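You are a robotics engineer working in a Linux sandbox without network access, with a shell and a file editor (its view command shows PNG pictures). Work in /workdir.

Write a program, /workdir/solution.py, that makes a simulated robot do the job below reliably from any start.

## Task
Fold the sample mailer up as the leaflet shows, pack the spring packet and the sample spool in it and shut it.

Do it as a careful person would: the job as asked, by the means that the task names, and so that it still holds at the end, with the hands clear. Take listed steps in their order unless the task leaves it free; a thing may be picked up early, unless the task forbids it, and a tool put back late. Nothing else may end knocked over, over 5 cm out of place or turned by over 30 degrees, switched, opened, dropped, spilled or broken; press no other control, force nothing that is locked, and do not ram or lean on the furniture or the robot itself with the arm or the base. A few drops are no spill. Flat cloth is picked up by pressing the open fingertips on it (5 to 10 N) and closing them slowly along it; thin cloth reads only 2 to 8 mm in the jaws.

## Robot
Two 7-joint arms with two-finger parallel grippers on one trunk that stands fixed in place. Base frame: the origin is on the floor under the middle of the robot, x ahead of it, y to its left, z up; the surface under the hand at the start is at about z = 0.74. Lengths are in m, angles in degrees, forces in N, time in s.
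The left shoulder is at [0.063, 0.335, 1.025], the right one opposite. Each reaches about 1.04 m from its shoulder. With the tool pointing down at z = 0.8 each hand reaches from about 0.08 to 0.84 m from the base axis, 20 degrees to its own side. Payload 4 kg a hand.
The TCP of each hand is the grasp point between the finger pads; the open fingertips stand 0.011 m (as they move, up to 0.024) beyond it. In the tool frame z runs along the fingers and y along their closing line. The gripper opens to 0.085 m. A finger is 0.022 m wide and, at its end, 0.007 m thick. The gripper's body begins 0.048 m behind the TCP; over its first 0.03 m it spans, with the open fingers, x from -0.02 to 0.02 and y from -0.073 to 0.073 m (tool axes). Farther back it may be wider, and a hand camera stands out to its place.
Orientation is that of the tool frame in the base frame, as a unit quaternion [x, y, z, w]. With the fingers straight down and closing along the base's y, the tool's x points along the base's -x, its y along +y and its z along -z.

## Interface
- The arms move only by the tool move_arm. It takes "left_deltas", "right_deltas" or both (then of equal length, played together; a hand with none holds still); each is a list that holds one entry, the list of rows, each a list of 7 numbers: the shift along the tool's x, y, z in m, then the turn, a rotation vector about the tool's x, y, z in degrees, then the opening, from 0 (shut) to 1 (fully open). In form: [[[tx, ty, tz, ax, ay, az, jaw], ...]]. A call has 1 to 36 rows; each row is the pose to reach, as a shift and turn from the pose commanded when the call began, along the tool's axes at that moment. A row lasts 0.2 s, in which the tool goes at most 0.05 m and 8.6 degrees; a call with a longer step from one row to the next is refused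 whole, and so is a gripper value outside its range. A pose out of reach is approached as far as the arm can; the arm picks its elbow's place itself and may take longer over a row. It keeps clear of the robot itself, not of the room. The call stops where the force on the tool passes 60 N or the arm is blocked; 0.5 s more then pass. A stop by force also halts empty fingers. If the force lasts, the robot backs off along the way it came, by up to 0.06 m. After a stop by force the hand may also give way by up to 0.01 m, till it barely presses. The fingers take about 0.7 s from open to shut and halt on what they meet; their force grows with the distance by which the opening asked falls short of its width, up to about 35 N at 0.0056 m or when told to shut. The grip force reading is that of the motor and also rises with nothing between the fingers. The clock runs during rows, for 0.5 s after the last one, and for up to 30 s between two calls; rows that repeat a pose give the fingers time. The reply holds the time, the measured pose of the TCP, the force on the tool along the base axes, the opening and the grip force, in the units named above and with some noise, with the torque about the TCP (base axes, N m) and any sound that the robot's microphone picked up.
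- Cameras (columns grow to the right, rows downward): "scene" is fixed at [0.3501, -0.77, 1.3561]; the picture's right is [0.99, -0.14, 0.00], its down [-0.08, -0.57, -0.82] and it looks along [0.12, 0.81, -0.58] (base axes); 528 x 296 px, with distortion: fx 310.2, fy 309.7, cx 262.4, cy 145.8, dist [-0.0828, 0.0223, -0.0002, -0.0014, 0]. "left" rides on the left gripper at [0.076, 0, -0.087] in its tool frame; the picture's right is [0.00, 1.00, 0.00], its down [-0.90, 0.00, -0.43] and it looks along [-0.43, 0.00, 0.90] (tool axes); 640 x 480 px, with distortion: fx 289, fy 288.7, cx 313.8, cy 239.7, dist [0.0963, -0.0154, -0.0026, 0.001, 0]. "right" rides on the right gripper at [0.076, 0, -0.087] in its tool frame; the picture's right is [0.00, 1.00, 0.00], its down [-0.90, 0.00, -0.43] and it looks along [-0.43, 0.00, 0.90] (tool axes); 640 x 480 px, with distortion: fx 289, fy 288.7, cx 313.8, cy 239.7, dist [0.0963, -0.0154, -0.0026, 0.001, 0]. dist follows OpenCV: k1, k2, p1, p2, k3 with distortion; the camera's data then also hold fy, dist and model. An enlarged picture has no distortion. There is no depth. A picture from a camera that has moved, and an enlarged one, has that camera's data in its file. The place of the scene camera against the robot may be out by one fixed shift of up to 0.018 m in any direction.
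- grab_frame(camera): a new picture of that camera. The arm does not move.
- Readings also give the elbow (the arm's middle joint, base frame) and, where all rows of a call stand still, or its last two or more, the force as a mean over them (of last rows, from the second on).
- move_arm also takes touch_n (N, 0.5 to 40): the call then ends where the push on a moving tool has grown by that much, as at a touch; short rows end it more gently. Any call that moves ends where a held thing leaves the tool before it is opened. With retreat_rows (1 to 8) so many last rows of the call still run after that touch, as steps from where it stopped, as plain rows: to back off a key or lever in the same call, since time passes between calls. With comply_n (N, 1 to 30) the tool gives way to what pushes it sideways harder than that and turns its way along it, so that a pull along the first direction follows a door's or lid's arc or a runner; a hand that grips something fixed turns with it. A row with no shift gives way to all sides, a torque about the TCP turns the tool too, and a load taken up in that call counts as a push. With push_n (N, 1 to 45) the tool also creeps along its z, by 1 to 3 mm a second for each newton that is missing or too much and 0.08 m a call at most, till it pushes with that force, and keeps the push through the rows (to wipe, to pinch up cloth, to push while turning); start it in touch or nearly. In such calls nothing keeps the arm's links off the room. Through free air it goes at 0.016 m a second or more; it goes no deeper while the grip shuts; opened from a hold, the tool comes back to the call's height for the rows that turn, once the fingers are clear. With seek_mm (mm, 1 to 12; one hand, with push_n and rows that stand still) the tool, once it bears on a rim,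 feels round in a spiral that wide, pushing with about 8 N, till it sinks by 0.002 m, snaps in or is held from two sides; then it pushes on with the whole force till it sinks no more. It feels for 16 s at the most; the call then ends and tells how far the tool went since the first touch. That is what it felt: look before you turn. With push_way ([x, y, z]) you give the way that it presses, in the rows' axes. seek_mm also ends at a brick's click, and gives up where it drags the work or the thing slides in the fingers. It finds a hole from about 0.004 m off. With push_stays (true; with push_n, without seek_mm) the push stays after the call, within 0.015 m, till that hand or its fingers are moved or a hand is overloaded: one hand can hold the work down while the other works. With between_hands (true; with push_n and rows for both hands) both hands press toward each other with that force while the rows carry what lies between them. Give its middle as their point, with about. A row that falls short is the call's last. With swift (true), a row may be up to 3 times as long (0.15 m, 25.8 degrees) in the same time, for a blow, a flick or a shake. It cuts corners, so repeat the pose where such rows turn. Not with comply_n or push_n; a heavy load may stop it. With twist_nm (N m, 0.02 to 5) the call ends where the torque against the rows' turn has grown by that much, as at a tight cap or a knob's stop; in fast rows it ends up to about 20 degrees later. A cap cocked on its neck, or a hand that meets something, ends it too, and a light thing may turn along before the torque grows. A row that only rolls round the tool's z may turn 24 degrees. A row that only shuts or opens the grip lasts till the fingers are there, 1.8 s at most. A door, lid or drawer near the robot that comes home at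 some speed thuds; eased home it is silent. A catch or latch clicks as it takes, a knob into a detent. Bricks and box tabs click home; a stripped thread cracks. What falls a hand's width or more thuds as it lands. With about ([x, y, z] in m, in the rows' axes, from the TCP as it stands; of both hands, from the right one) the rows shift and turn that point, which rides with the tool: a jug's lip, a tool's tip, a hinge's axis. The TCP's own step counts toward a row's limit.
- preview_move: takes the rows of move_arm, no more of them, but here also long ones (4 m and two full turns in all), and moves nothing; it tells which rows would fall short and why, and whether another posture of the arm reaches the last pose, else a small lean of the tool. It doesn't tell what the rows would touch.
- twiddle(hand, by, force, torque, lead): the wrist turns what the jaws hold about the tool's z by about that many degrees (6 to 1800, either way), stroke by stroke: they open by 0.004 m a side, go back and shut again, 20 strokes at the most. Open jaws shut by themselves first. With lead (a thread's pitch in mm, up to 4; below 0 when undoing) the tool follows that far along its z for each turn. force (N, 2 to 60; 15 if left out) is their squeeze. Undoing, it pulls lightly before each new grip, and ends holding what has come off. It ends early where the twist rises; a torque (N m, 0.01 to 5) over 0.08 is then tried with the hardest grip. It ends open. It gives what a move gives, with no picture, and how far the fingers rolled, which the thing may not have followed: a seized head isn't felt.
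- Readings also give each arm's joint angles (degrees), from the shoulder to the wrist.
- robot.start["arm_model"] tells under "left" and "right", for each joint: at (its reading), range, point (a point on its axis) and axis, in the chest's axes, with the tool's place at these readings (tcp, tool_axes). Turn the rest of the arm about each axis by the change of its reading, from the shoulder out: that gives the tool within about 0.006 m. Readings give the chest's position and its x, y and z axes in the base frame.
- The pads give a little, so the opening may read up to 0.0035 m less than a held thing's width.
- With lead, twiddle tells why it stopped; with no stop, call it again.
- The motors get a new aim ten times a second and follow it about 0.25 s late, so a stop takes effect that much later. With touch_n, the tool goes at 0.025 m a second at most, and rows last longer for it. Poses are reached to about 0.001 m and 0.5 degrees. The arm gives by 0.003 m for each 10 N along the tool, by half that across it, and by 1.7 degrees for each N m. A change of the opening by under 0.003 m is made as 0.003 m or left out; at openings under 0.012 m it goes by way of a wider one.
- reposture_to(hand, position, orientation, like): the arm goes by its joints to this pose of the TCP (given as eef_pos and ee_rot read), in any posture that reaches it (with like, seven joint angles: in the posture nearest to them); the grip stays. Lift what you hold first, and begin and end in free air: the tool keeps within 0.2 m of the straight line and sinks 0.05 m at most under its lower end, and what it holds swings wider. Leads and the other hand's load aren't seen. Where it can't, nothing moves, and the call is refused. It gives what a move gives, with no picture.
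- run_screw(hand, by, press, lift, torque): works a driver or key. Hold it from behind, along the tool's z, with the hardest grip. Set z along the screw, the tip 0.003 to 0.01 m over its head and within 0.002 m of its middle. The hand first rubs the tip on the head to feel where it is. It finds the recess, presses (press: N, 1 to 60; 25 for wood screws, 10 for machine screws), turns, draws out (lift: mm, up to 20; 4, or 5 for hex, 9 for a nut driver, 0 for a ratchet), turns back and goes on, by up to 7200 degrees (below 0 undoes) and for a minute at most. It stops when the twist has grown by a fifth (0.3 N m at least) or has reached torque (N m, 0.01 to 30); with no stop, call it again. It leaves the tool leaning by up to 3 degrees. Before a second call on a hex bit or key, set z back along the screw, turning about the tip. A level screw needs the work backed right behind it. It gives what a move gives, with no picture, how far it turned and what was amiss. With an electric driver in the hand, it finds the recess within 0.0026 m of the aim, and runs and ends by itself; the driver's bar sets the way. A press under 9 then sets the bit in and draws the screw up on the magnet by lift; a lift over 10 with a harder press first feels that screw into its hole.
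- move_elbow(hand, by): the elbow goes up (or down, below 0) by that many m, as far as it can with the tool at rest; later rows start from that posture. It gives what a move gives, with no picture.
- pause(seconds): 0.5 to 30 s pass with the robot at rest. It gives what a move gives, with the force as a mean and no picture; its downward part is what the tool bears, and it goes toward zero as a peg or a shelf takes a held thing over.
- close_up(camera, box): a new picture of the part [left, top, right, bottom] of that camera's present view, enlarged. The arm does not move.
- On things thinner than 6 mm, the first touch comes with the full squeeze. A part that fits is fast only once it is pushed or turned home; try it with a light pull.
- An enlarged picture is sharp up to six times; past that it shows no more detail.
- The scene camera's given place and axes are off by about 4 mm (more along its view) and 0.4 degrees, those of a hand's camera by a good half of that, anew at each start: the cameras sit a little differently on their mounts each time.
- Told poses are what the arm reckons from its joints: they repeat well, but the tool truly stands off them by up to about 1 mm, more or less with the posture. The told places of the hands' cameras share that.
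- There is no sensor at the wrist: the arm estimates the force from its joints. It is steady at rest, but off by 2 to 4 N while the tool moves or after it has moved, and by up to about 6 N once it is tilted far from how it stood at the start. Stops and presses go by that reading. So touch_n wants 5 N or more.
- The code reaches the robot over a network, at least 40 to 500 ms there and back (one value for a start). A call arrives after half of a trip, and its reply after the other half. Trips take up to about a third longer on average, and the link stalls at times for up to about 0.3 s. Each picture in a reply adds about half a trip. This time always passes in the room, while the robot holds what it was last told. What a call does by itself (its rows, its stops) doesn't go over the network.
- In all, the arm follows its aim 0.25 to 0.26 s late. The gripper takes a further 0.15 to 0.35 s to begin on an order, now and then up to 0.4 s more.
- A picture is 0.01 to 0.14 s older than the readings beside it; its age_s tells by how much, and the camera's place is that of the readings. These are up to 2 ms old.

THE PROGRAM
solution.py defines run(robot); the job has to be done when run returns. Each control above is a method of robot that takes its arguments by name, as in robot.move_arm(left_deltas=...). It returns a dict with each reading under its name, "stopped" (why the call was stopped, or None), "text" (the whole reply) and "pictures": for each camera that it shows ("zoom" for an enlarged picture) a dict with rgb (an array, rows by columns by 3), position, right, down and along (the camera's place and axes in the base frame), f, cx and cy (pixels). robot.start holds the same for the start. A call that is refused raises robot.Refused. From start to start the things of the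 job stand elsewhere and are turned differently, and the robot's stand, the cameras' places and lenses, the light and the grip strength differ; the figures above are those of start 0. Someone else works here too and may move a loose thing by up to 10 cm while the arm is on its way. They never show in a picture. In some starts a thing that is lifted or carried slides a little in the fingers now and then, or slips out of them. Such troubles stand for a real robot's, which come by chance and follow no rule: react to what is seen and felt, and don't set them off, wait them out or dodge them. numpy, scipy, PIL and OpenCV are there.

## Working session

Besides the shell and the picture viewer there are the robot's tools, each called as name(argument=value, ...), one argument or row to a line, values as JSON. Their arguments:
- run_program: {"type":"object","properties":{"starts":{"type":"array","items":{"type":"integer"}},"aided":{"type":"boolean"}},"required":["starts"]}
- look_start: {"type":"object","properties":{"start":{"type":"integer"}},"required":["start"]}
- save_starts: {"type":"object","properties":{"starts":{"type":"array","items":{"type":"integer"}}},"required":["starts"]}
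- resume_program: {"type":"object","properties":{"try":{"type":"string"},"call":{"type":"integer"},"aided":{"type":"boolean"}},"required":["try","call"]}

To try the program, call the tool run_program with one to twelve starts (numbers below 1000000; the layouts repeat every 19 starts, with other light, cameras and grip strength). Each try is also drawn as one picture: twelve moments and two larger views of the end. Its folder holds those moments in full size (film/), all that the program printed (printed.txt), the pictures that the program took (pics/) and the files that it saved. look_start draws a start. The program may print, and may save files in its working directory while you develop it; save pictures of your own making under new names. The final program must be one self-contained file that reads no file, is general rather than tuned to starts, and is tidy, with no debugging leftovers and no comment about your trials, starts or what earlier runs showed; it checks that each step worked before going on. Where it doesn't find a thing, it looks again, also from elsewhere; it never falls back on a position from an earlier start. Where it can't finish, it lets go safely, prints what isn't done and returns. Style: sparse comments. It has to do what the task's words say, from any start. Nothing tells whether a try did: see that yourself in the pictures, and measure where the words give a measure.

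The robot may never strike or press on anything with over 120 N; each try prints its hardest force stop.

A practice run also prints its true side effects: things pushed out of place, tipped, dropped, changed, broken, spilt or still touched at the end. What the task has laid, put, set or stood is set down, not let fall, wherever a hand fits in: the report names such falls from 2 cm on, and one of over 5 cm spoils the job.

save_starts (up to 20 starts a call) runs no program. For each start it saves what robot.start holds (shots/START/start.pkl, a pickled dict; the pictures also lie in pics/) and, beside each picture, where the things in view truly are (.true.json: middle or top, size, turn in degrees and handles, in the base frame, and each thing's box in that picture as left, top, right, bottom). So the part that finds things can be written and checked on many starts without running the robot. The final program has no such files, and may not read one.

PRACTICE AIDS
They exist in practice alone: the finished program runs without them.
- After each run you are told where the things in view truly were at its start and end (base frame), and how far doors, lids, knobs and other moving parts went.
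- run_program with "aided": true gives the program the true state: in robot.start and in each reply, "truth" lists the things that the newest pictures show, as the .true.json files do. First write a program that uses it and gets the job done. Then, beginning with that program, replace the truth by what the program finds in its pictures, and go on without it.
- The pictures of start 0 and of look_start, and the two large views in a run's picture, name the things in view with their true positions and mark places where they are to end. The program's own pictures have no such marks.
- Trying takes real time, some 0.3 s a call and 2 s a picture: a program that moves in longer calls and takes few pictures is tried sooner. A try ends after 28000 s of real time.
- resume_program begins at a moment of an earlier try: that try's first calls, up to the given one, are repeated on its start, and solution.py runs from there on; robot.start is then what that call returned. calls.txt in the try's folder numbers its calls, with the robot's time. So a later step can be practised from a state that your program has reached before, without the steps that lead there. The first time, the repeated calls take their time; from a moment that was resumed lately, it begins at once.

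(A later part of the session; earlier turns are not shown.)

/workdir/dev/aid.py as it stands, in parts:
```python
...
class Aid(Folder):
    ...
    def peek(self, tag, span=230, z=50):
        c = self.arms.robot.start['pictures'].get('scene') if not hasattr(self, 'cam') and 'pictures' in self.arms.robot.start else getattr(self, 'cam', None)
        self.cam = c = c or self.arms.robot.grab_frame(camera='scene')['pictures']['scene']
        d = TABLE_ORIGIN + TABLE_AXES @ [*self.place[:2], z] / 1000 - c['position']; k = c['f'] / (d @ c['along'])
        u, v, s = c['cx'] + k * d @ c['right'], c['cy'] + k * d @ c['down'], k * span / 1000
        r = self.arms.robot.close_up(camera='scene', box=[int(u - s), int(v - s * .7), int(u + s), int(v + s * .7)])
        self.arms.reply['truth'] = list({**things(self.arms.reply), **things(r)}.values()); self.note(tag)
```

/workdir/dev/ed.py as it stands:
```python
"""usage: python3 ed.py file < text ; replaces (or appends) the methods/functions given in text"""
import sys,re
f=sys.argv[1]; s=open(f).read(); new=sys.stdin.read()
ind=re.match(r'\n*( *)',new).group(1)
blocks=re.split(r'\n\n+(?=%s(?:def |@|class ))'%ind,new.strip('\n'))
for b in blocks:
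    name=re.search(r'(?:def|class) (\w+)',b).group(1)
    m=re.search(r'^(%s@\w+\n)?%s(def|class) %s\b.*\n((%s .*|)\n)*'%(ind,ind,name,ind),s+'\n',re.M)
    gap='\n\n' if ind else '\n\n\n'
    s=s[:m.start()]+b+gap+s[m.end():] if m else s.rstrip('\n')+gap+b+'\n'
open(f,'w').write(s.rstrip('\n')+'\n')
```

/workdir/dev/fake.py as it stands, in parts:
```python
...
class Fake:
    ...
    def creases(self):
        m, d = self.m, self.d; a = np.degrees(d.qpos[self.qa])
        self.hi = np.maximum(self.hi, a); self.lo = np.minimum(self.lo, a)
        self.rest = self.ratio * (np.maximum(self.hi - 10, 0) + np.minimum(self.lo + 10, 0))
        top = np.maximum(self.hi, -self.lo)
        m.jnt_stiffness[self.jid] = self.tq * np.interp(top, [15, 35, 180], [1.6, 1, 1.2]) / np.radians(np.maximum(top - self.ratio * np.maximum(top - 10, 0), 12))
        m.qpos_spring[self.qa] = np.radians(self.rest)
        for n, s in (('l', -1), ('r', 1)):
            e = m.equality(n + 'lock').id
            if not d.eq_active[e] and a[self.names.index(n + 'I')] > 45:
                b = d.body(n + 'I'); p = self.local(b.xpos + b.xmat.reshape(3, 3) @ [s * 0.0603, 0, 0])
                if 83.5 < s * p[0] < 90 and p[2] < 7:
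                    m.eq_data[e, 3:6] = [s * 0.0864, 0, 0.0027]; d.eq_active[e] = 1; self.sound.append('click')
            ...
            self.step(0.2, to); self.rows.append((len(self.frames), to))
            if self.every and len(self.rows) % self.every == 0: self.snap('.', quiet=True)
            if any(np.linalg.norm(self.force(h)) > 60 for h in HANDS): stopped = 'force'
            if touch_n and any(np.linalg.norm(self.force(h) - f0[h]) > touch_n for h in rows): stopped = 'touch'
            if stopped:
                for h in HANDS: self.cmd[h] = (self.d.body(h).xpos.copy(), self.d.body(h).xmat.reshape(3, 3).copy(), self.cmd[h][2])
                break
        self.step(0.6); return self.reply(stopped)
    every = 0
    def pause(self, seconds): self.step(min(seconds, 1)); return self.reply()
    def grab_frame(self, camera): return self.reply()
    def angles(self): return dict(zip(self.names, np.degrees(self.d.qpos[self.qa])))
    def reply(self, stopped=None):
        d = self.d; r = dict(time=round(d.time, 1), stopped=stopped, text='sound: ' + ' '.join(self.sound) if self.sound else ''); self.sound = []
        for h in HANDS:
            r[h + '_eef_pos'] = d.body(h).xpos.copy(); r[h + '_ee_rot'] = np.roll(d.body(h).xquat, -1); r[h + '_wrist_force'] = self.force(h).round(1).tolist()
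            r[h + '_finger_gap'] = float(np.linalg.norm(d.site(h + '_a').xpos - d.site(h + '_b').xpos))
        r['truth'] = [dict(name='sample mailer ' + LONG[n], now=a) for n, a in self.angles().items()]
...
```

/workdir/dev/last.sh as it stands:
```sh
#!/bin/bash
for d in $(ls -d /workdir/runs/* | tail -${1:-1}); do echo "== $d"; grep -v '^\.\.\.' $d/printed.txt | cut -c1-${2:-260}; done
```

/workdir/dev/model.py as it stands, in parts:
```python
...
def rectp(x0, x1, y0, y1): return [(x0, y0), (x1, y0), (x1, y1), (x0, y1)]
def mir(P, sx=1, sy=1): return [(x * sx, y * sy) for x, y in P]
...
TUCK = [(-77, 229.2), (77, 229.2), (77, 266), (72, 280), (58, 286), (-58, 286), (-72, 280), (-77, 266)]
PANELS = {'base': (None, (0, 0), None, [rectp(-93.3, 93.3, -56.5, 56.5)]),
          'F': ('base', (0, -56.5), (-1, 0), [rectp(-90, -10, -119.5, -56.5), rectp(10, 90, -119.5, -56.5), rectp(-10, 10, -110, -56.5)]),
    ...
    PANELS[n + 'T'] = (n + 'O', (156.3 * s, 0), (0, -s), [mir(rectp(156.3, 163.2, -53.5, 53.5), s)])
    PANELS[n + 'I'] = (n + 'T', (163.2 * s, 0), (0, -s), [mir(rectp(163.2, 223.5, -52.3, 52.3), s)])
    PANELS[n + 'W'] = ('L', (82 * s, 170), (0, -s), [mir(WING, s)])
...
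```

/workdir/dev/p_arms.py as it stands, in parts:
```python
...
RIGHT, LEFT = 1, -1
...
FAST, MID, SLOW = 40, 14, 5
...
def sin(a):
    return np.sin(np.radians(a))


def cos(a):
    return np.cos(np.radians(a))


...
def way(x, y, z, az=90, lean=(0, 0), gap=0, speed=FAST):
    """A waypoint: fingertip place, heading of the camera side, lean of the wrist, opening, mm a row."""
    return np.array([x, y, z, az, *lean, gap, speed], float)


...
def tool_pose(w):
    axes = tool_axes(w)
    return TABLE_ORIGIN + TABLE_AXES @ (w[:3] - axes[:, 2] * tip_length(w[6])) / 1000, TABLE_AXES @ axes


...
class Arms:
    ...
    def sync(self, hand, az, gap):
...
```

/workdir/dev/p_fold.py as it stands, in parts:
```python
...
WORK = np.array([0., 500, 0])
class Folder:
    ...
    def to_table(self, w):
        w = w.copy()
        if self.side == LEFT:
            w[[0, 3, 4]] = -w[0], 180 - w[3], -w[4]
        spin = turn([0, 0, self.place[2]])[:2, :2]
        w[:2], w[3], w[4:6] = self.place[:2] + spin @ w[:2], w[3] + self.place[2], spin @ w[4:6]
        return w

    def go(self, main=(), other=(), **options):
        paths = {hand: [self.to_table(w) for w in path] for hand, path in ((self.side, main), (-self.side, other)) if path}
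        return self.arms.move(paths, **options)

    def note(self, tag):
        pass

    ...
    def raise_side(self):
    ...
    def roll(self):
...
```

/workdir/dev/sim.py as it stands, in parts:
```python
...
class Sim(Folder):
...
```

resume_program(
  try="019_start0",
  call=32,
  aided=true,
)

```text
start 0: the program ran to its end; ended at 202 s after 24 calls; force stops 0; side effects: sm box is still touched; sm box right side is still touched; sm box left inner is still touched; picture: runs/024_start0/film.png
truly, at the start (base frame, m): sample mailer middle [0.497, 0.06, 0.741], turned 152.0 degrees; spring packet middle [0.429, -0.32, 0.749], turned 64.0 degrees; sample mailer inside top [0.495, 0.056, 0.743], turned 152.0 degrees; sample spool middle [0.4, 0.337, 0.749], turned -89.0 degrees; sample mailer left lid wing middle [0.509, -0.144, 0.741], turned to 0.0 degrees (shut 90.0, open 0.0); sample mailer right front ear middle [0.435, 0.19, 0.741], turned to -0.0 degrees (shut 90.0, open 0.0); sample mailer left back ear middle [0.559, -0.07, 0.741], turned to 0.0 degrees (shut 90.0, open 0.0); sample mailer lid middle [0.416, -0.095, 0.741], turned to -0.0 degrees (shut 90.0, open 0.0); sample mailer front wall middle [0.538, 0.138, 0.741], turned to 0.0 degrees (shut 90.0, open 0.0); sample mailer tuck flap middle [0.378, -0.168, 0.741], turned to -0.0 degrees (shut 90.0, open 0.0); sample mailer back wall middle [0.456, -0.018, 0.741], turned to -0.0 degrees (shut 90.0, open 0.0); sample mailer left outer wall middle [0.608, 0.002, 0.741], turned to -0.0 degrees (shut 90.0, open 0.0); sample mailer left wall top middle [0.639, -0.014, 0.741], turned to 0.0 degrees (shut 90.0, open 0.0); sample mailer left inner wall middle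 [0.669, -0.03, 0.741], turned to 0.0 degrees (shut 90.0, open 0.0); sample mailer right outer wall middle [0.386, 0.118, 0.741], turned to -0.0 degrees (shut 90.0, open 0.0); sample mailer left front ear middle [0.639, 0.083, 0.741], turned to -0.0 degrees (shut 90.0, open 0.0)
truly, at the end (base frame, m): sample mailer middle [0.504, 0.002, 0.741], turned -90.0 degrees; spring packet middle [0.417, -0.32, 0.749], turned 66.0 degrees; sample mailer inside top [0.508, 0.002, 0.743], turned -90.0 degrees; sample spool middle [0.4, 0.337, 0.749], turned -89.0 degrees; sample mailer left inner wall middle [0.504, 0.071, 0.788], turned to 108.0 degrees (shut 90.0, open 0.0); sample mailer left wall top middle [0.504, 0.094, 0.808], turned to 28.4 degrees (shut 90.0, open 0.0); sample mailer right back ear middle [0.55, -0.091, 0.779], turned to 83.8 degrees (shut 90.0, open 0.0); sample mailer left outer wall middle [0.504, 0.095, 0.773], turned to 89.2 degrees (shut 90.0, open 0.0); sample mailer left front ear middle [0.461, 0.092, 0.778], turned to 89.2 degrees (shut 90.0, open 0.0); sample mailer right outer wall middle [0.504, -0.123, 0.741], turned to -0.0 degrees (shut 90.0, open 0.0); sample mailer left back ear middle [0.549, 0.092, 0.779], turned to 89.1 degrees (shut 90.0, open 0.0); sample mailer right front ear middle [0.461, -0.088, 0.778], turned to 90.8 degrees (shut 90.0, open 0.0); sample mailer right wall top middle [0.504, -0.158, 0.742], turned to 1.1 degrees (shut 90.0, open 0.0); sample mailer front wall middle [0.437, 0.001, 0.771], turned to 71.0 degrees (shut 90.0, open 0.0); sample mailer back wall middle [0.573, 0.002, 0.77], turned to 66.3 degrees (shut 90.0, open 0.0); sample mailer right inner wall middle [0.504, -0.193, 0.742], turned to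 0.4 degrees (shut 90.0, open 0.0)
truly, parts that move: sample mailer left lid wing turns from 90 (shut) to 0 (open) degrees: 0 at the start, 0 to 0.2 on the way, 0.2 at the end; sample mailer right front ear turns from 90 (shut) to 0 (open) degrees: -0 at the start, -0 to 91 on the way, 90.8 at the end; sample mailer left back ear turns from 90 (shut) to 0 (open) degrees: 0 at the start, -1 to 162.6 on the way, 89.1 at the end; sample mailer lid turns from 90 (shut) to 0 (open) degrees: -0 at the start, -0.7 to -0 on the way, -0.7 at the end; sample mailer front wall turns from 90 (shut) to 0 (open) degrees: 0 at the start, 0 to 90.1 on the way, 71 at the end; sample mailer tuck flap turns from 90 (shut) to 0 (open) degrees: -0 at the start, -0 to -0 on the way, -0 at the end; sample mailer back wall turns from 90 (shut) to 0 (open) degrees: -0 at the start, -0 to 90.8 on the way, 66.3 at the end; sample mailer left outer wall turns from 90 (shut) to 0 (open) degrees: -0 at the start, -28.1 to 90.6 on the way, 89.2 at the end
 -59 35 -161 gaps 12.3 31.7
ear c t=162 B=91 lfe=83 rfe=91 lbe=162 rbe=92 rT=1 off [-1.3  1.6 -0.2] tilt 0 FL 4 5 0 FR 2 -10 43 | qL -36 85 -53 91 -22 38 126 qR 62 52 49 106 -59 35 -161 gaps 10.8 31.7
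under t=175 F=69 B=71 lfe=83 rfe=91 rbe=79 lO=-5 lT=5 lI=7 rO=1 rT=1 off [-1.1  3.2 -0. ] tilt 1 FL -19 1 3 FR 8 -8 40 | qL -60 95 -78 99 45 51 163 qR 52 47 39 110 -70 30 -145 gaps 0.0 6.4
up t=180 B=67 lfe=83 rfe=91 lbe=96 rbe=84 lO=59 lT=21 lI=44 rT=1 off [-1.   3.4  0.2] tilt 0 FL 0 3 0 FR 7 -5 39 | qL -44 78 -81 106 43 39 141 qR 62 52 49 105 -58 34 -162 gaps 0.0 7.3
rest t=182 F=69 B=66 lfe=83 rfe=91 lbe=96 rbe=84 lO=25 lT=9 lI=23 rT=1 off [-1.1  3.4  0.2] tilt 0 FL 0 1 1 FR 7 -6 40 | qL -50 76 -78 105 46 46 146 qR 62 52 49 105 -58 34 -162 gaps 0.0 6.8
raised t=182 F=69 B=66 lfe=83 rfe=91 lbe=96 rbe=84 lO=25 lT=9 lI=23 rT=1 off [-1.1  3.4  0.2] tilt 0 FL 0 1 1 FR 7 -6 40 | qL -50 76 -78 105 46 46 146 qR 62 52 49 105 -58 34 -162 gaps 0.0 6.8
break t=188 F=85 B=66 lfe=88 rfe=91 lbe=96 rbe=84 lO=81 lT=20 lI=43 rT=1 off [-1.2  3.6  0.2] tilt 0 FL -2 -1 3 FR 6 -5 39 | qL 32 32 -5 134 -23 -22 66 qR 62 52 49 105 -58 34 -162 gaps 70.4 6.8
66 t=190 F=86 B=66 lfe=90 rfe=91 lbe=96 rbe=84 lO=90 lT=24 lI=47 rT=1 off [-1.2  3.6  0.2] tilt 0 FL -1 -2 5 FR 6 -5 39 | qL 35 34 -4 132 -25 -24 66 qR 62 52 49 105 -59 34 -162 gaps 70.8 6.8
flat t=192 F=87 B=66 lfe=93 rfe=91 lbe=96 rbe=84 lO=91 lT=47 lI=70 rT=1 off [-1.2  3.6  0.2] tilt 0 FL 0 -2 12 FR 6 -5 40 | qL 35 38 -5 132 -24 -28 65 qR 62 52 49 105 -59 34 -162 gaps 71.5 6.8
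pivot t=195 F=71 B=66 lfe=89 rfe=91 lbe=88 rbe=84 lO=88 lT=40 lI=86 rT=1 off [-1.4  3.5  0.2] tilt 0 FL 0 0 2 FR 6 -5 39 | qL -21 56 -58 110 52 27 118 qR 62 52 49 105 -59 34 -162 gaps 42.5 6.8
down t=196 F=71 B=66 lfe=89 rfe=91 lbe=89 rbe=84 lO=89 lT=34 lI=100 rT=1 off [-1.4  3.5  0.2] tilt 0 FL 1 -1 6 FR 6 -5 39 | qL -6 50 -50 104 50 39 111 qR 62 52 49 105 -59 34 -162 gaps 36.3 6.8
down t=198 F=71 B=66 lfe=89 rfe=91 lbe=89 rbe=84 lO=89 lT=31 lI=107 rT=1 off [-1.4  3.5  0.2] tilt 0 FL -1 -5 22 FR 6 -4 39 | qL 2 50 -47 99 50 48 108 qR 62 52 49 105 -59 34 -162 gaps 33.7 6.8
shut t=199 F=71 B=66 lfe=89 rfe=91 lbe=89 rbe=84 lO=89 lT=29 lI=109 rT=1 off [-1.4  3.5  0.2] tilt 0 FL 7 -4 23 FR 6 -4 39 | qL 2 50 -47 100 50 47 108 qR 62 52 49 105 -59 34 -162 gaps 33.7 6.8
open t=202 F=71 B=66 lfe=89 rfe=91 lbe=89 rbe=84 lO=89 lT=28 lI=108 rT=1 off [-1.5  3.8  0.1] tilt 0 FL 10 -2 25 FR 6 -4 39 | qL 2 50 -46 100 50 47 108 qR 62 52 49 105 -59 34 -162 gaps 42.9 6.8
```

```bash
cd /workdir/dev; ./last.sh | head -6; ls ../runs/024_start0/pics
```

```text
== /workdir/runs/024_start0
begin t=131 F=90 B=64 rfe=91 rbe=93 rT=1 off [-1.  -0.4  0.2] tilt 0 FL 0 1 3 FR -1 -1 -1 | qL 58 44 33 99 -30 47 -101 qR -61 87 -55 113 -2 34 121 gaps 2.9 44.4
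swapped t=149 F=70 B=63 rfe=91 rbe=92 rT=1 off [-1.2  1.1  0. ] tilt 0 FL 1 2 1 FR 3 -10 43 | qL -42 83 -49 75 -17 60 121 qR 62 52 49 106 -59 35 -161 gaps 43.6 31.7
ear c t=154 F=85 B=63 lfe=159 rfe=91 rbe=92 rT=1 off [-1.2  1.4 -0.2] tilt 0 FL 1 0 1 FR 2 -10 43 | qL -45 87 -55 112 -20 23 132 qR 62 52 49 106 -59 35 -161 gaps 12.3 31.7
ear c t=162 B=91 lfe=83 rfe=91 lbe=162 rbe=92 rT=1 off [-1.3  1.6 -0.2] tilt 0 FL 4 5 0 FR 2 -10 43 | qL -36 85 -53 91 -22 38 126 qR 62 52 49 106 -59 35 -161 gaps 10.8 31.7
under t=175 F=69 B=71 lfe=83 rfe=91 rbe=79 lO=-5 lT=5 lI=7 rO=1 rT=1 off [-1.1  3.2 -0. ] tilt 1 FL -19 1 3 FR 8 -8 40 | qL -60 95 -78 99 45 51 163 qR 52 47 39 110 -70 30 -145 gaps 0.0 6.4
070_scene.json
070_scene.png
071_zoom.json
071_zoom.png
```

```bash
cd /workdir/dev; sed -n 33,44p ../runs/024_start0/calls.txt; python3 ed.py p_fold.py <<'EOF'
    @staticmethod
    def anchor(gap, tilt=0, z=-13):
        return way(-90, 28, z, 270, (-tilt, -14), gap, 8)

    def swap(self):
        self.side = -self.side
        self.go([way(40, -56.5, 36, 0, (25, 0))], [way(-150, -20, 100, 270, (-10, -14), 30), way(-90, 14, 85, 270, (0, -14), 30), way(-90, 28, 14, 270, (0, -14), 30)] + [self.anchor(12, z=12)] * 3 + [self.anchor(12)])
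        self.go([way(40, -56.5, 36, 0, (25, 0), 50), way(60, -56.5, 90, 0, (25, 0), 50), way(230, -40, 90, 90, (30, 0), 44), way(200, 100, 50, 180, (70, 0), 44)])
        self.note('swapped')

    def ear(self, end, clamp=False):
        def at(x, y, gap, speed=FAST):
            return way(x, end * y, 32, 180, (70, 0), gap, speed)
        self.go([at(175, 120, 44), at(116, 120, 44), at(116, 58, 44, 10), at(69, 57, 44, 10)] + [at(70, 54, 12)] * 3)
        self.note('ear c')
        if clamp:
            self.go(other=[self.anchor(12, z=2)] + [self.anchor(0, z=2)] * 5 + [self.anchor(0)])
        self.go([at(72, 56, 44), at(120, 58, 44, MID), at(175, 58, 44)])
EOF
cat > e7.py <<'EOF'
def run(robot):
    S = Aid(robot); S.side=LEFT; S.place=WORK.copy(); S.arms.sync(LEFT,0,12)
    w=S.to_table(S.anchor(30,z=-16)); S.arms.at[RIGHT]=w; S.arms.aim[RIGHT]=tool_pose(w)
    S.go(other=[S.anchor(30, z=2)] + [S.anchor(0, z=2)] * 5 + [S.anchor(0)]); S.note('clamp')
    S.go([way(x,y,32,180,(70,0),44,MID) for x,y in ((72,56),(175,58))]); S.note('free')
    S.raise_side(); S.peek('raised'); S.roll()
    S.go([way(90,-8,25,270,(0,-5),gap=40)]*3); S.note('open')
EOF
cat p_arms.py p_fold.py aid.py e7.py > ../solution.py
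```

```text
33 130.6 s move_arm
34 138.9 s move_arm
35 141.1 s move_arm
36 148.9 s move_arm
37 154.2 s move_arm
38 156.4 s move_arm
39 161.5 s move_arm
40 168.5 s move_arm
41 170.6 s move_arm
42 174.2 s move_arm
43 175.4 s move_arm
44 176.3 s move_arm
```

resume_program(
  try="024_start0",
  call=39,
  aided=true,
)

```text
start 0: the program ran to its end; ended at 199 s after 18 calls; force stops 0; side effects: sm box is still touched; sm box right back ear is still touched; sm box right side is still touched; sm box left inner is still touched; picture: runs/025_start0/film.png
truly, at the start (base frame, m): sample mailer middle [0.497, 0.06, 0.741], turned 152.0 degrees; spring packet middle [0.429, -0.32, 0.749], turned 64.0 degrees; sample mailer inside top [0.495, 0.056, 0.743], turned 152.0 degrees; sample spool middle [0.4, 0.337, 0.749], turned -89.0 degrees; sample mailer left lid wing middle [0.509, -0.144, 0.741], turned to 0.0 degrees (shut 90.0, open 0.0); sample mailer right front ear middle [0.435, 0.19, 0.741], turned to -0.0 degrees (shut 90.0, open 0.0); sample mailer left back ear middle [0.559, -0.07, 0.741], turned to 0.0 degrees (shut 90.0, open 0.0); sample mailer lid middle [0.416, -0.095, 0.741], turned to -0.0 degrees (shut 90.0, open 0.0); sample mailer front wall middle [0.538, 0.138, 0.741], turned to 0.0 degrees (shut 90.0, open 0.0); sample mailer tuck flap middle [0.378, -0.168, 0.741], turned to -0.0 degrees (shut 90.0, open 0.0); sample mailer back wall middle [0.456, -0.018, 0.741], turned to -0.0 degrees (shut 90.0, open 0.0); sample mailer left outer wall middle [0.608, 0.002, 0.741], turned to -0.0 degrees (shut 90.0, open 0.0); sample mailer left wall top middle [0.639, -0.014, 0.741], turned to 0.0 degrees (shut 90.0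, open 0.0); sample mailer left inner wall middle [0.669, -0.03, 0.741], turned to 0.0 degrees (shut 90.0, open 0.0); sample mailer right outer wall middle [0.386, 0.118, 0.741], turned to -0.0 degrees (shut 90.0, open 0.0); sample mailer left front ear middle [0.639, 0.083, 0.741], turned to -0.0 degrees (shut 90.0, open 0.0)
truly, at the end (base frame, m): sample mailer middle [0.503, 0.0, 0.742], turned -89.0 degrees; spring packet middle [0.417, -0.32, 0.749], turned 66.0 degrees; sample mailer inside top [0.507, 0.0, 0.743], turned -89.0 degrees; sample spool middle [0.4, 0.337, 0.749], turned -89.0 degrees; sample mailer right back ear middle [0.538, -0.089, 0.773], turned to 91.2 degrees (shut 90.0, open 0.0); sample mailer left outer wall middle [0.502, 0.094, 0.773], turned to 88.6 degrees (shut 90.0, open 0.0); sample mailer left inner wall middle [0.502, 0.076, 0.777], turned to 74.1 degrees (shut 90.0, open 0.0); sample mailer left wall top middle [0.502, 0.091, 0.805], turned to 84.6 degrees (shut 90.0, open 0.0); sample mailer left front ear middle [0.467, 0.089, 0.774], turned to 89.3 degrees (shut 90.0, open 0.0); sample mailer left back ear middle [0.535, 0.09, 0.773], turned to 89.4 degrees (shut 90.0, open 0.0); sample mailer right outer wall middle [0.505, -0.125, 0.741], turned to 0.0 degrees (shut 90.0, open 0.0); sample mailer right front ear middle [0.47, -0.09, 0.774], turned to 90.8 degrees (shut 90.0, open 0.0); sample mailer right wall top middle [0.505, -0.16, 0.742], turned to 1.1 degrees (shut 90.0, open 0.0); sample mailer back wall middle [0.562, 0.0, 0.773], turned to 86.2 degrees (shut 90.0, open 0.0); sample mailer right lid wing middle [0.569, -0.105, 0.86], turned to -0.0 degrees (shut 90.0, open 0.0); sample mailer front wall middle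 [0.443, -0.001, 0.773], turned to 83.9 degrees (shut 90.0, open 0.0)
truly, parts that move: sample mailer left lid wing turns from 90 (shut) to 0 (open) degrees: 0 at the start, 0 to 0.2 on the way, 0.2 at the end; sample mailer right front ear turns from 90 (shut) to 0 (open) degrees: -0 at the start, -0 to 91 on the way, 90.8 at the end; sample mailer left back ear turns from 90 (shut) to 0 (open) degrees: 0 at the start, -1 to 162.8 on the way, 89.4 at the end; sample mailer lid turns from 90 (shut) to 0 (open) degrees: -0 at the start, -0.5 to -0 on the way, -0.5 at the end; sample mailer front wall turns from 90 (shut) to 0 (open) degrees: 0 at the start, 0 to 90.1 on the way, 83.9 at the end; sample mailer tuck flap turns from 90 (shut) to 0 (open) degrees: -0 at the start, -0 to -0 on the way, -0 at the end; sample mailer back wall turns from 90 (shut) to 0 (open) degrees: -0 at the start, -0 to 90.8 on the way, 86.2 at the end; sample mailer left outer wall turns from 90 (shut) to 0 (open) degrees: -0 at the start, -1.9 to 90.5 on the way, 88.6 at the end
 tilt 0 FL 2 2 -3 FR 4 -10 35 | qL -36 85 -53 91 -22 38 126 qR 62 52 48 107 -60 33 -160 gaps 10.3 2.9
free t=169 F=69 B=86 rfe=91 lbe=95 rbe=91 rT=1 off [ 0.4 -0.3  1.4] tilt 0 FL 1 2 2 FR 4 -10 35 | qL -44 83 -50 85 -18 51 125 qR 62 52 48 106 -60 33 -160 gaps 44.0 2.9
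under t=174 F=69 B=86 rfe=91 lbe=95 rbe=91 lO=-2 lT=-2 lI=-2 rO=8 rT=1 off [ 1.6 -0.3  1.4] tilt 7 FL 4 1 2 FR 0 -10 36 | qL -59 96 -78 100 45 50 163 qR 52 47 39 111 -71 29 -145 gaps 0.0 3.3
up t=178 B=86 lfe=87 rfe=91 lbe=95 rbe=91 lO=84 lT=7 lI=6 rT=1 off [0.3 0.8 1.2] tilt 0 FL -1 1 0 FR 3 -7 34 | qL -44 77 -81 106 42 39 141 qR 62 52 48 106 -60 33 -161 gaps 0.0 3.3
rest t=180 F=69 B=86 lfe=83 rfe=91 rbe=91 lO=38 lT=1 lI=1 rT=1 off [0.2 1.5 1.2] tilt 0 FL 3 1 0 FR 3 -7 35 | qL -50 76 -78 105 45 46 146 qR 62 52 48 106 -59 33 -161 gaps 0.0 2.9
raised t=180 F=69 B=86 lfe=83 rfe=91 rbe=91 lO=38 lT=1 lI=1 rT=1 off [0.2 1.5 1.2] tilt 0 FL 3 1 0 FR 3 -7 35 | qL -50 76 -78 105 45 46 146 qR 62 52 48 106 -59 33 -161 gaps 0.0 2.9
break t=187 F=87 B=86 lfe=91 rfe=91 lbe=95 rbe=91 lO=90 lT=23 lI=12 rT=1 off [0.1 2.6 0.9] tilt 1 FL 0 0 2 FR 3 -5 33 | qL 33 32 -4 134 -23 -22 66 qR 62 52 48 106 -60 33 -161 gaps 69.5 2.9
66 t=188 F=88 B=86 lfe=92 rfe=91 lbe=95 rbe=91 lO=90 lT=54 lI=12 rT=1 off [0.5 2.9 0.7] tilt 0 FL -1 0 3 FR 2 -5 34 | qL 36 34 -4 132 -25 -23 66 qR 62 52 48 106 -59 34 -161 gaps 70.0 2.9
flat t=190 F=89 B=86 lfe=92 rfe=91 lbe=95 rbe=91 lO=90 lT=97 lI=11 rT=1 off [0.5 3.2 0.6] tilt 0 FL 2 -2 7 FR 2 -4 33 | qL 36 38 -4 132 -24 -27 64 qR 62 52 48 106 -59 34 -161 gaps 70.4 2.9
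pivot t=193 B=86 lfe=90 rfe=91 lbe=94 rbe=91 lO=90 lT=95 lI=18 rT=1 off [0.5 3.2 0.6] tilt 0 FL 2 -1 3 FR 2 -5 34 | qL -21 55 -58 110 51 28 119 qR 62 52 48 106 -59 34 -161 gaps 42.5 2.9
down t=194 F=85 B=86 lfe=90 rfe=91 lbe=93 rbe=91 lO=90 lT=97 lI=38 rT=1 off [0.5 3.2 0.6] tilt 0 FL 2 1 5 FR 1 -4 34 | qL -6 50 -50 104 51 39 110 qR 62 52 48 106 -59 34 -161 gaps 35.6 2.9
down t=196 F=86 B=86 lfe=90 rfe=91 lbe=92 rbe=91 lO=90 lT=98 lI=62 rT=1 off [0.5 3.2 0.6] tilt 0 FL 2 0 5 FR 2 -4 34 | qL 4 50 -45 99 52 49 106 qR 62 52 48 106 -59 34 -161 gaps 22.4 2.9
shut t=197 F=85 B=86 lfe=89 rfe=91 lbe=89 rbe=91 lO=89 lT=91 lI=73 rT=1 off [0.5 3.2 0.6] tilt 0 FL 9 1 6 FR 2 -4 34 | qL 3 50 -46 100 51 47 107 qR 62 52 48 106 -59 34 -161 gaps 20.0 2.9
open t=199 F=84 B=86 lfe=89 rfe=91 lbe=89 rbe=91 lO=89 lT=85 lI=74 rT=1 off [0.5 3.2 0.6] tilt 0 FL 2 1 1 FR 2 -4 34 | qL 3 50 -45 100 52 48 106 qR 62 52 48 106 -59 34 -161 gaps 40.0 2.9
```

```bash
cd /workdir/dev
tail -8 ../runs/025_start0/calls.txt
python3 - <<'EOF'
s=open('model.py').read()
s=s.replace("[rectp(-93.3, 93.3, -56.5, 56.5)]),","[rectp(-84, 84, -56.5, 56.5), rectp(88.5, 93.3, -56.5, 56.5), rectp(-93.3, -88.5, -56.5, 56.5)] + [mir(rectp(84, 88.5, *y), s) for s in (-1, 1) for y in ((-56.5, -41), (-18, 18), (41, 56.5))]),")
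s=s.replace("[mir(rectp(163.2, 223.5, -52.3, 52.3), s)])","[mir(rectp(163.2, 223.5, -52.3, 52.3), s)] + [mir(rectp(223.5, 226.5, 19, 40), s, t) for t in (-1, 1)])")
open('model.py','w').write(s)
s=open('fake.py').read()
s=s.replace("if 83.5 < s * p[0] < 90 and p[2] < 7:","if self.latch and 83.5 < s * p[0] < 90 and p[2] < 4.5:").replace("    every = 0\n","    every = 0; latch = False\n")
open('fake.py','w').write(s)
EOF
cat > t5.py <<'EOF'
exec(open('sim.py').read())
for mp,mc in ((0.75,0.35),(1.0,0.5),(1,0.8)):
    print('==',mp,mc)
    S=Sim('raised',mu_pad=mp,mu_card=mc); S.side=LEFT; S.roll()
EOF
python3 t5.py | grep -A1 -E '^(==|shut)' | cut -c1-200
```

```text
50 186.8 s move_arm
51 188.5 s move_arm
52 190.1 s move_arm
53 193.4 s move_arm
54 194.4 s move_arm
55 195.6 s move_arm
56 197.0 s move_arm
57 199.2 s move_arm
== 0.75 0.35
break t=7 F=88 B=86 lfe=90 rfe=85 lbe=91 rbe=90 lO=91 lT=24 lI=8 K=44 off [ 0.1  0.1 -0.1] tilt 1 peak 36 hands 50 arms 96  {'left': (0, [-11, 61, -75, 139, 119, 68, -61])}
--
shut t=17 F=81 B=85 lfe=89 rfe=85 lbe=89 rbe=90 lO=89 lT=77 lI=104 K=44 off [ 0.2  0.3 -0.1] tilt 0 peak 36 hands 60 arms 35  
      now base/lI:10 base/R.a_pad:19 base/R.b_pad:4 lT/lfe:3 lI/lfe:7 lO/lbe:1 lI/lbe:9 rbe/R.a_pad:35 rbe/R.b_pad:36 lO/L.a_pad:34 lI/L.b_pad:34 rO/R.b_pad:11 | was 
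== 1.0 0.5
break t=7 F=88 B=86 lfe=90 rfe=85 lbe=91 rbe=90 lO=91 lT=24 lI=8 K=44 off [ 0.1  0.1 -0.1] tilt 0 peak 36 hands 50 arms 96  {'left': (0, [-11, 61, -75, 139, 119, 68, -61])}
--
shut t=17 F=81 B=85 lfe=89 rfe=85 lbe=89 rbe=90 lO=89 lT=77 lI=104 K=44 off [ 0.2  0.3 -0.2] tilt 0 peak 36 hands 59 arms 35  
      now base/lI:10 base/R.a_pad:20 base/R.b_pad:4 lT/lfe:3 lI/lfe:7 lO/lbe:1 lI/lbe:9 rbe/R.a_pad:35 rbe/R.b_pad:35 lO/L.a_pad:34 lI/L.b_pad:34 rO/R.b_pad:11 | was 
== 1 0.8
break t=7 F=88 B=86 lfe=91 rfe=85 lbe=91 rbe=90 lO=91 lT=23 lI=8 K=44 off [ 0.1  0.2 -0.1] tilt 0 peak 36 hands 51 arms 96  {'left': (0, [-11, 61, -75, 139, 119, 68, -61])}
--
shut t=17 F=85 B=85 lfe=89 rfe=85 lbe=89 rbe=90 lO=89 lT=98 lI=66 K=44 off [ 0.1  0.3 -0.2] tilt 0 peak 36 hands 58 arms 35  
      now base/lI:18 base/R.a_pad:20 base/R.b_pad:4 lI/lfe:2 lI/lbe:2 rbe/R.a_pad:36 rbe/R.b_pad:36 lO/L.a_pad:31 lI/L.b_pad:38 rO/R.b_pad:11 | was 
```

```bash
cd /workdir/dev; cat > e7.py <<'EOF'
def run(robot):
    S = Aid(robot); S.side=LEFT; S.place=WORK.copy(); S.arms.sync(LEFT,-90,22)
    w=S.to_table(S.anchor(0)); S.arms.at[RIGHT]=w; S.arms.aim[RIGHT]=tool_pose(w)
    def at(x,z,lean,gap,v=8): return way(x-gap/2*cos(lean),-8,z+gap/2*sin(lean),270,(lean,-5),gap,v)
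    S.go([at(94.5,25,0,28),at(94.5,10,0,33)]); S.note('deep')
    S.go([at(94.5,10,0,22)]*2); S.note('22')
    S.go([at(94.5,10,0,16)]*2); S.note('16')
    S.go([at(94.5,10,0,11)]*2); S.note('11')
    S.go([at(90,10,0,0)]*3); S.note('0')
    S.go([at(90,12,8,0)]*2); S.note('rock')
    S.go([at(90,10,0,0)]*2); S.note('back')
    S.go([at(94.5,12,0,14)]*3); S.note('14')
    S.go([at(94.5,15,0,30)]*3); S.note('open')
EOF
cat p_arms.py p_fold.py aid.py e7.py > ../solution.py
```

```text
(no output)
```

resume_program(
  try="025_start0",
  call=55,
  aided=true,
)

```text
start 0: the program ran to its end; ended at 208 s after 9 calls; force stops 0; side effects: sm box is still touched; sm box right back ear is still touched; sm box right side is still touched; picture: runs/026_start0/film.png
truly, at the start (base frame, m): sample mailer middle [0.497, 0.06, 0.741], turned 152.0 degrees; spring packet middle [0.429, -0.32, 0.749], turned 64.0 degrees; sample mailer inside top [0.495, 0.056, 0.743], turned 152.0 degrees; sample spool middle [0.4, 0.337, 0.749], turned -89.0 degrees; sample mailer left lid wing middle [0.509, -0.144, 0.741], turned to 0.0 degrees (shut 90.0, open 0.0); sample mailer right front ear middle [0.435, 0.19, 0.741], turned to -0.0 degrees (shut 90.0, open 0.0); sample mailer left back ear middle [0.559, -0.07, 0.741], turned to 0.0 degrees (shut 90.0, open 0.0); sample mailer lid middle [0.416, -0.095, 0.741], turned to -0.0 degrees (shut 90.0, open 0.0); sample mailer front wall middle [0.538, 0.138, 0.741], turned to 0.0 degrees (shut 90.0, open 0.0); sample mailer tuck flap middle [0.378, -0.168, 0.741], turned to -0.0 degrees (shut 90.0, open 0.0); sample mailer back wall middle [0.456, -0.018, 0.741], turned to -0.0 degrees (shut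 90.0, open 0.0); sample mailer left outer wall middle [0.608, 0.002, 0.741], turned to -0.0 degrees (shut 90.0, open 0.0); sample mailer left wall top middle [0.639, -0.014, 0.741], turned to 0.0 degrees (shut 90.0, open 0.0); sample mailer left inner wall middle [0.669, -0.03, 0.741], turned to 0.0 degrees (shut 90.0, open 0.0); sample mailer right outer wall middle [0.386, 0.118, 0.741], turned to -0.0 degrees (shut 90.0, open 0.0); sample mailer left front ear middle [0.639, 0.083, 0.741], turned to -0.0 degrees (shut 90.0, open 0.0)
truly, at the end (base frame, m): sample mailer middle [0.504, 0.0, 0.742], turned -89.0 degrees; spring packet middle [0.417, -0.32, 0.749], turned 66.0 degrees; sample mailer inside top [0.508, 0.0, 0.743], turned -89.0 degrees; sample spool middle [0.4, 0.337, 0.749], turned -89.0 degrees; sample mailer right back ear middle [0.538, -0.089, 0.773], turned to 91.2 degrees (shut 90.0, open 0.0); sample mailer left inner wall middle [0.503, 0.086, 0.775], turned to 98.9 degrees (shut 90.0, open 0.0); sample mailer left outer wall middle [0.503, 0.093, 0.773], turned to 89.6 degrees (shut 90.0, open 0.0); sample mailer left front ear middle [0.47, 0.09, 0.773], turned to 89.5 degrees (shut 90.0, open 0.0); sample mailer left wall top middle [0.503, 0.09, 0.805], turned to 80.3 degrees (shut 90.0, open 0.0); sample mailer left back ear middle [0.536, 0.09, 0.773], turned to 89.5 degrees (shut 90.0, open 0.0); sample mailer right outer wall middle [0.505, -0.125, 0.742], turned to 0.1 degrees (shut 90.0, open 0.0); sample mailer right front ear middle [0.472, -0.09, 0.773], turned to 90.8 degrees (shut 90.0, open 0.0); sample mailer right wall top middle [0.505, -0.16, 0.742], turned to 1.1 degrees (shut 90.0, open 0.0); sample mailer front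 wall middle [0.445, -0.001, 0.773], turned to 87.2 degrees (shut 90.0, open 0.0); sample mailer back wall middle [0.562, 0.001, 0.773], turned to 86.3 degrees (shut 90.0, open 0.0); sample mailer right lid wing middle [0.569, -0.105, 0.86], turned to -0.0 degrees (shut 90.0, open 0.0)
truly, parts that move: sample mailer left lid wing turns from 90 (shut) to 0 (open) degrees: 0 at the start, 0 to 0.2 on the way, 0.2 at the end; sample mailer right front ear turns from 90 (shut) to 0 (open) degrees: -0 at the start, -0 to 90.9 on the way, 90.8 at the end; sample mailer left back ear turns from 90 (shut) to 0 (open) degrees: 0 at the start, 0 to 162.8 on the way, 89.5 at the end; sample mailer lid turns from 90 (shut) to 0 (open) degrees: -0 at the start, -0.5 to -0 on the way, -0.5 at the end; sample mailer front wall turns from 90 (shut) to 0 (open) degrees: 0 at the start, 0 to 89.4 on the way, 87.2 at the end; sample mailer tuck flap turns from 90 (shut) to 0 (open) degrees: -0 at the start, -0 to -0 on the way, -0 at the end; sample mailer back wall turns from 90 (shut) to 0 (open) degrees: -0 at the start, -0 to 90.8 on the way, 86.3 at the end; sample mailer left outer wall turns from 90 (shut) to 0 (open) degrees: -0 at the start, -1.9 to 90.5 on the way, 89.6 at the end
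deep t=197 F=86 B=86 lfe=90 rfe=91 lbe=91 rbe=91 lO=90 lT=98 lI=60 rT=1 off [0.5 3.2 0.6] tilt 0 FL 1 -1 2 FR 2 -4 34 | qL 5 53 -44 99 53 47 105 qR 62 52 48 106 -59 34 -161 gaps 33.7 2.9
22 t=198 F=84 B=86 lfe=89 rfe=91 lbe=89 rbe=91 lO=89 lT=86 lI=80 rT=1 off [0.1 3.2 0.6] tilt 0 FL 3 0 1 FR 2 -4 34 | qL 4 52 -44 100 53 46 106 qR 62 52 48 106 -59 34 -161 gaps 24.4 2.9
16 t=199 F=82 B=86 lfe=89 rfe=91 lbe=89 rbe=91 lO=89 lT=74 lI=98 rT=1 off [0.1 3.2 0.6] tilt 0 FL 4 1 1 FR 2 -4 34 | qL 4 52 -44 100 53 46 106 qR 62 52 48 106 -59 34 -161 gaps 17.2 2.9
11 t=201 F=82 B=86 lfe=90 rfe=91 lbe=90 rbe=91 lO=90 lT=74 lI=106 rT=1 off [0.1 3.2 0.6] tilt 0 FL 4 1 3 FR 1 -4 34 | qL 4 52 -44 100 53 47 106 qR 62 52 48 106 -59 34 -161 gaps 9.7 2.9
0 t=202 F=83 B=86 lfe=90 rfe=91 lbe=90 rbe=91 lO=90 lT=76 lI=105 rT=1 off [0.1 3.2 0.6] tilt 0 FL 3 2 1 FR 1 -3 33 | qL 4 52 -43 100 53 46 105 qR 62 52 48 106 -59 34 -161 gaps 9.2 2.9
rock t=204 F=83 B=86 lfe=90 rfe=91 lbe=90 rbe=91 lO=90 lT=73 lI=107 rT=1 off [-0.   3.4  0.5] tilt 0 FL 11 1 -5 FR 1 -4 34 | qL 0 51 -45 104 54 40 106 qR 62 52 48 106 -59 34 -162 gaps 12.8 2.9
   ! 205.5 heard: click, click
back t=206 F=85 B=86 lfe=90 rfe=91 lbe=90 rbe=91 lO=90 lT=80 lI=100 rT=1 off [-0.   3.4  0.5] tilt 0 FL 0 3 4 FR 1 -4 34 | qL 4 52 -43 100 53 46 106 qR 62 52 48 106 -59 34 -161 gaps 9.2 2.9
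14 t=207 F=87 B=86 lfe=90 rfe=91 lbe=90 rbe=91 lO=90 lT=80 lI=99 rT=1 off [-0.   3.4  0.5] tilt 0 FL 0 2 0 FR 1 -4 34 | qL 4 52 -44 100 53 47 106 qR 62 52 48 106 -59 34 -161 gaps 14.3 2.9
open t=208 F=87 B=86 lfe=90 rfe=91 lbe=90 rbe=91 lO=90 lT=80 lI=99 rT=1 off [-0.   3.7  0.6] tilt 0 FL 3 0 2 FR 1 -4 33 | qL 5 52 -44 99 53 47 106 qR 62 52 48 106 -59 34 -161 gaps 30.4 2.9
```

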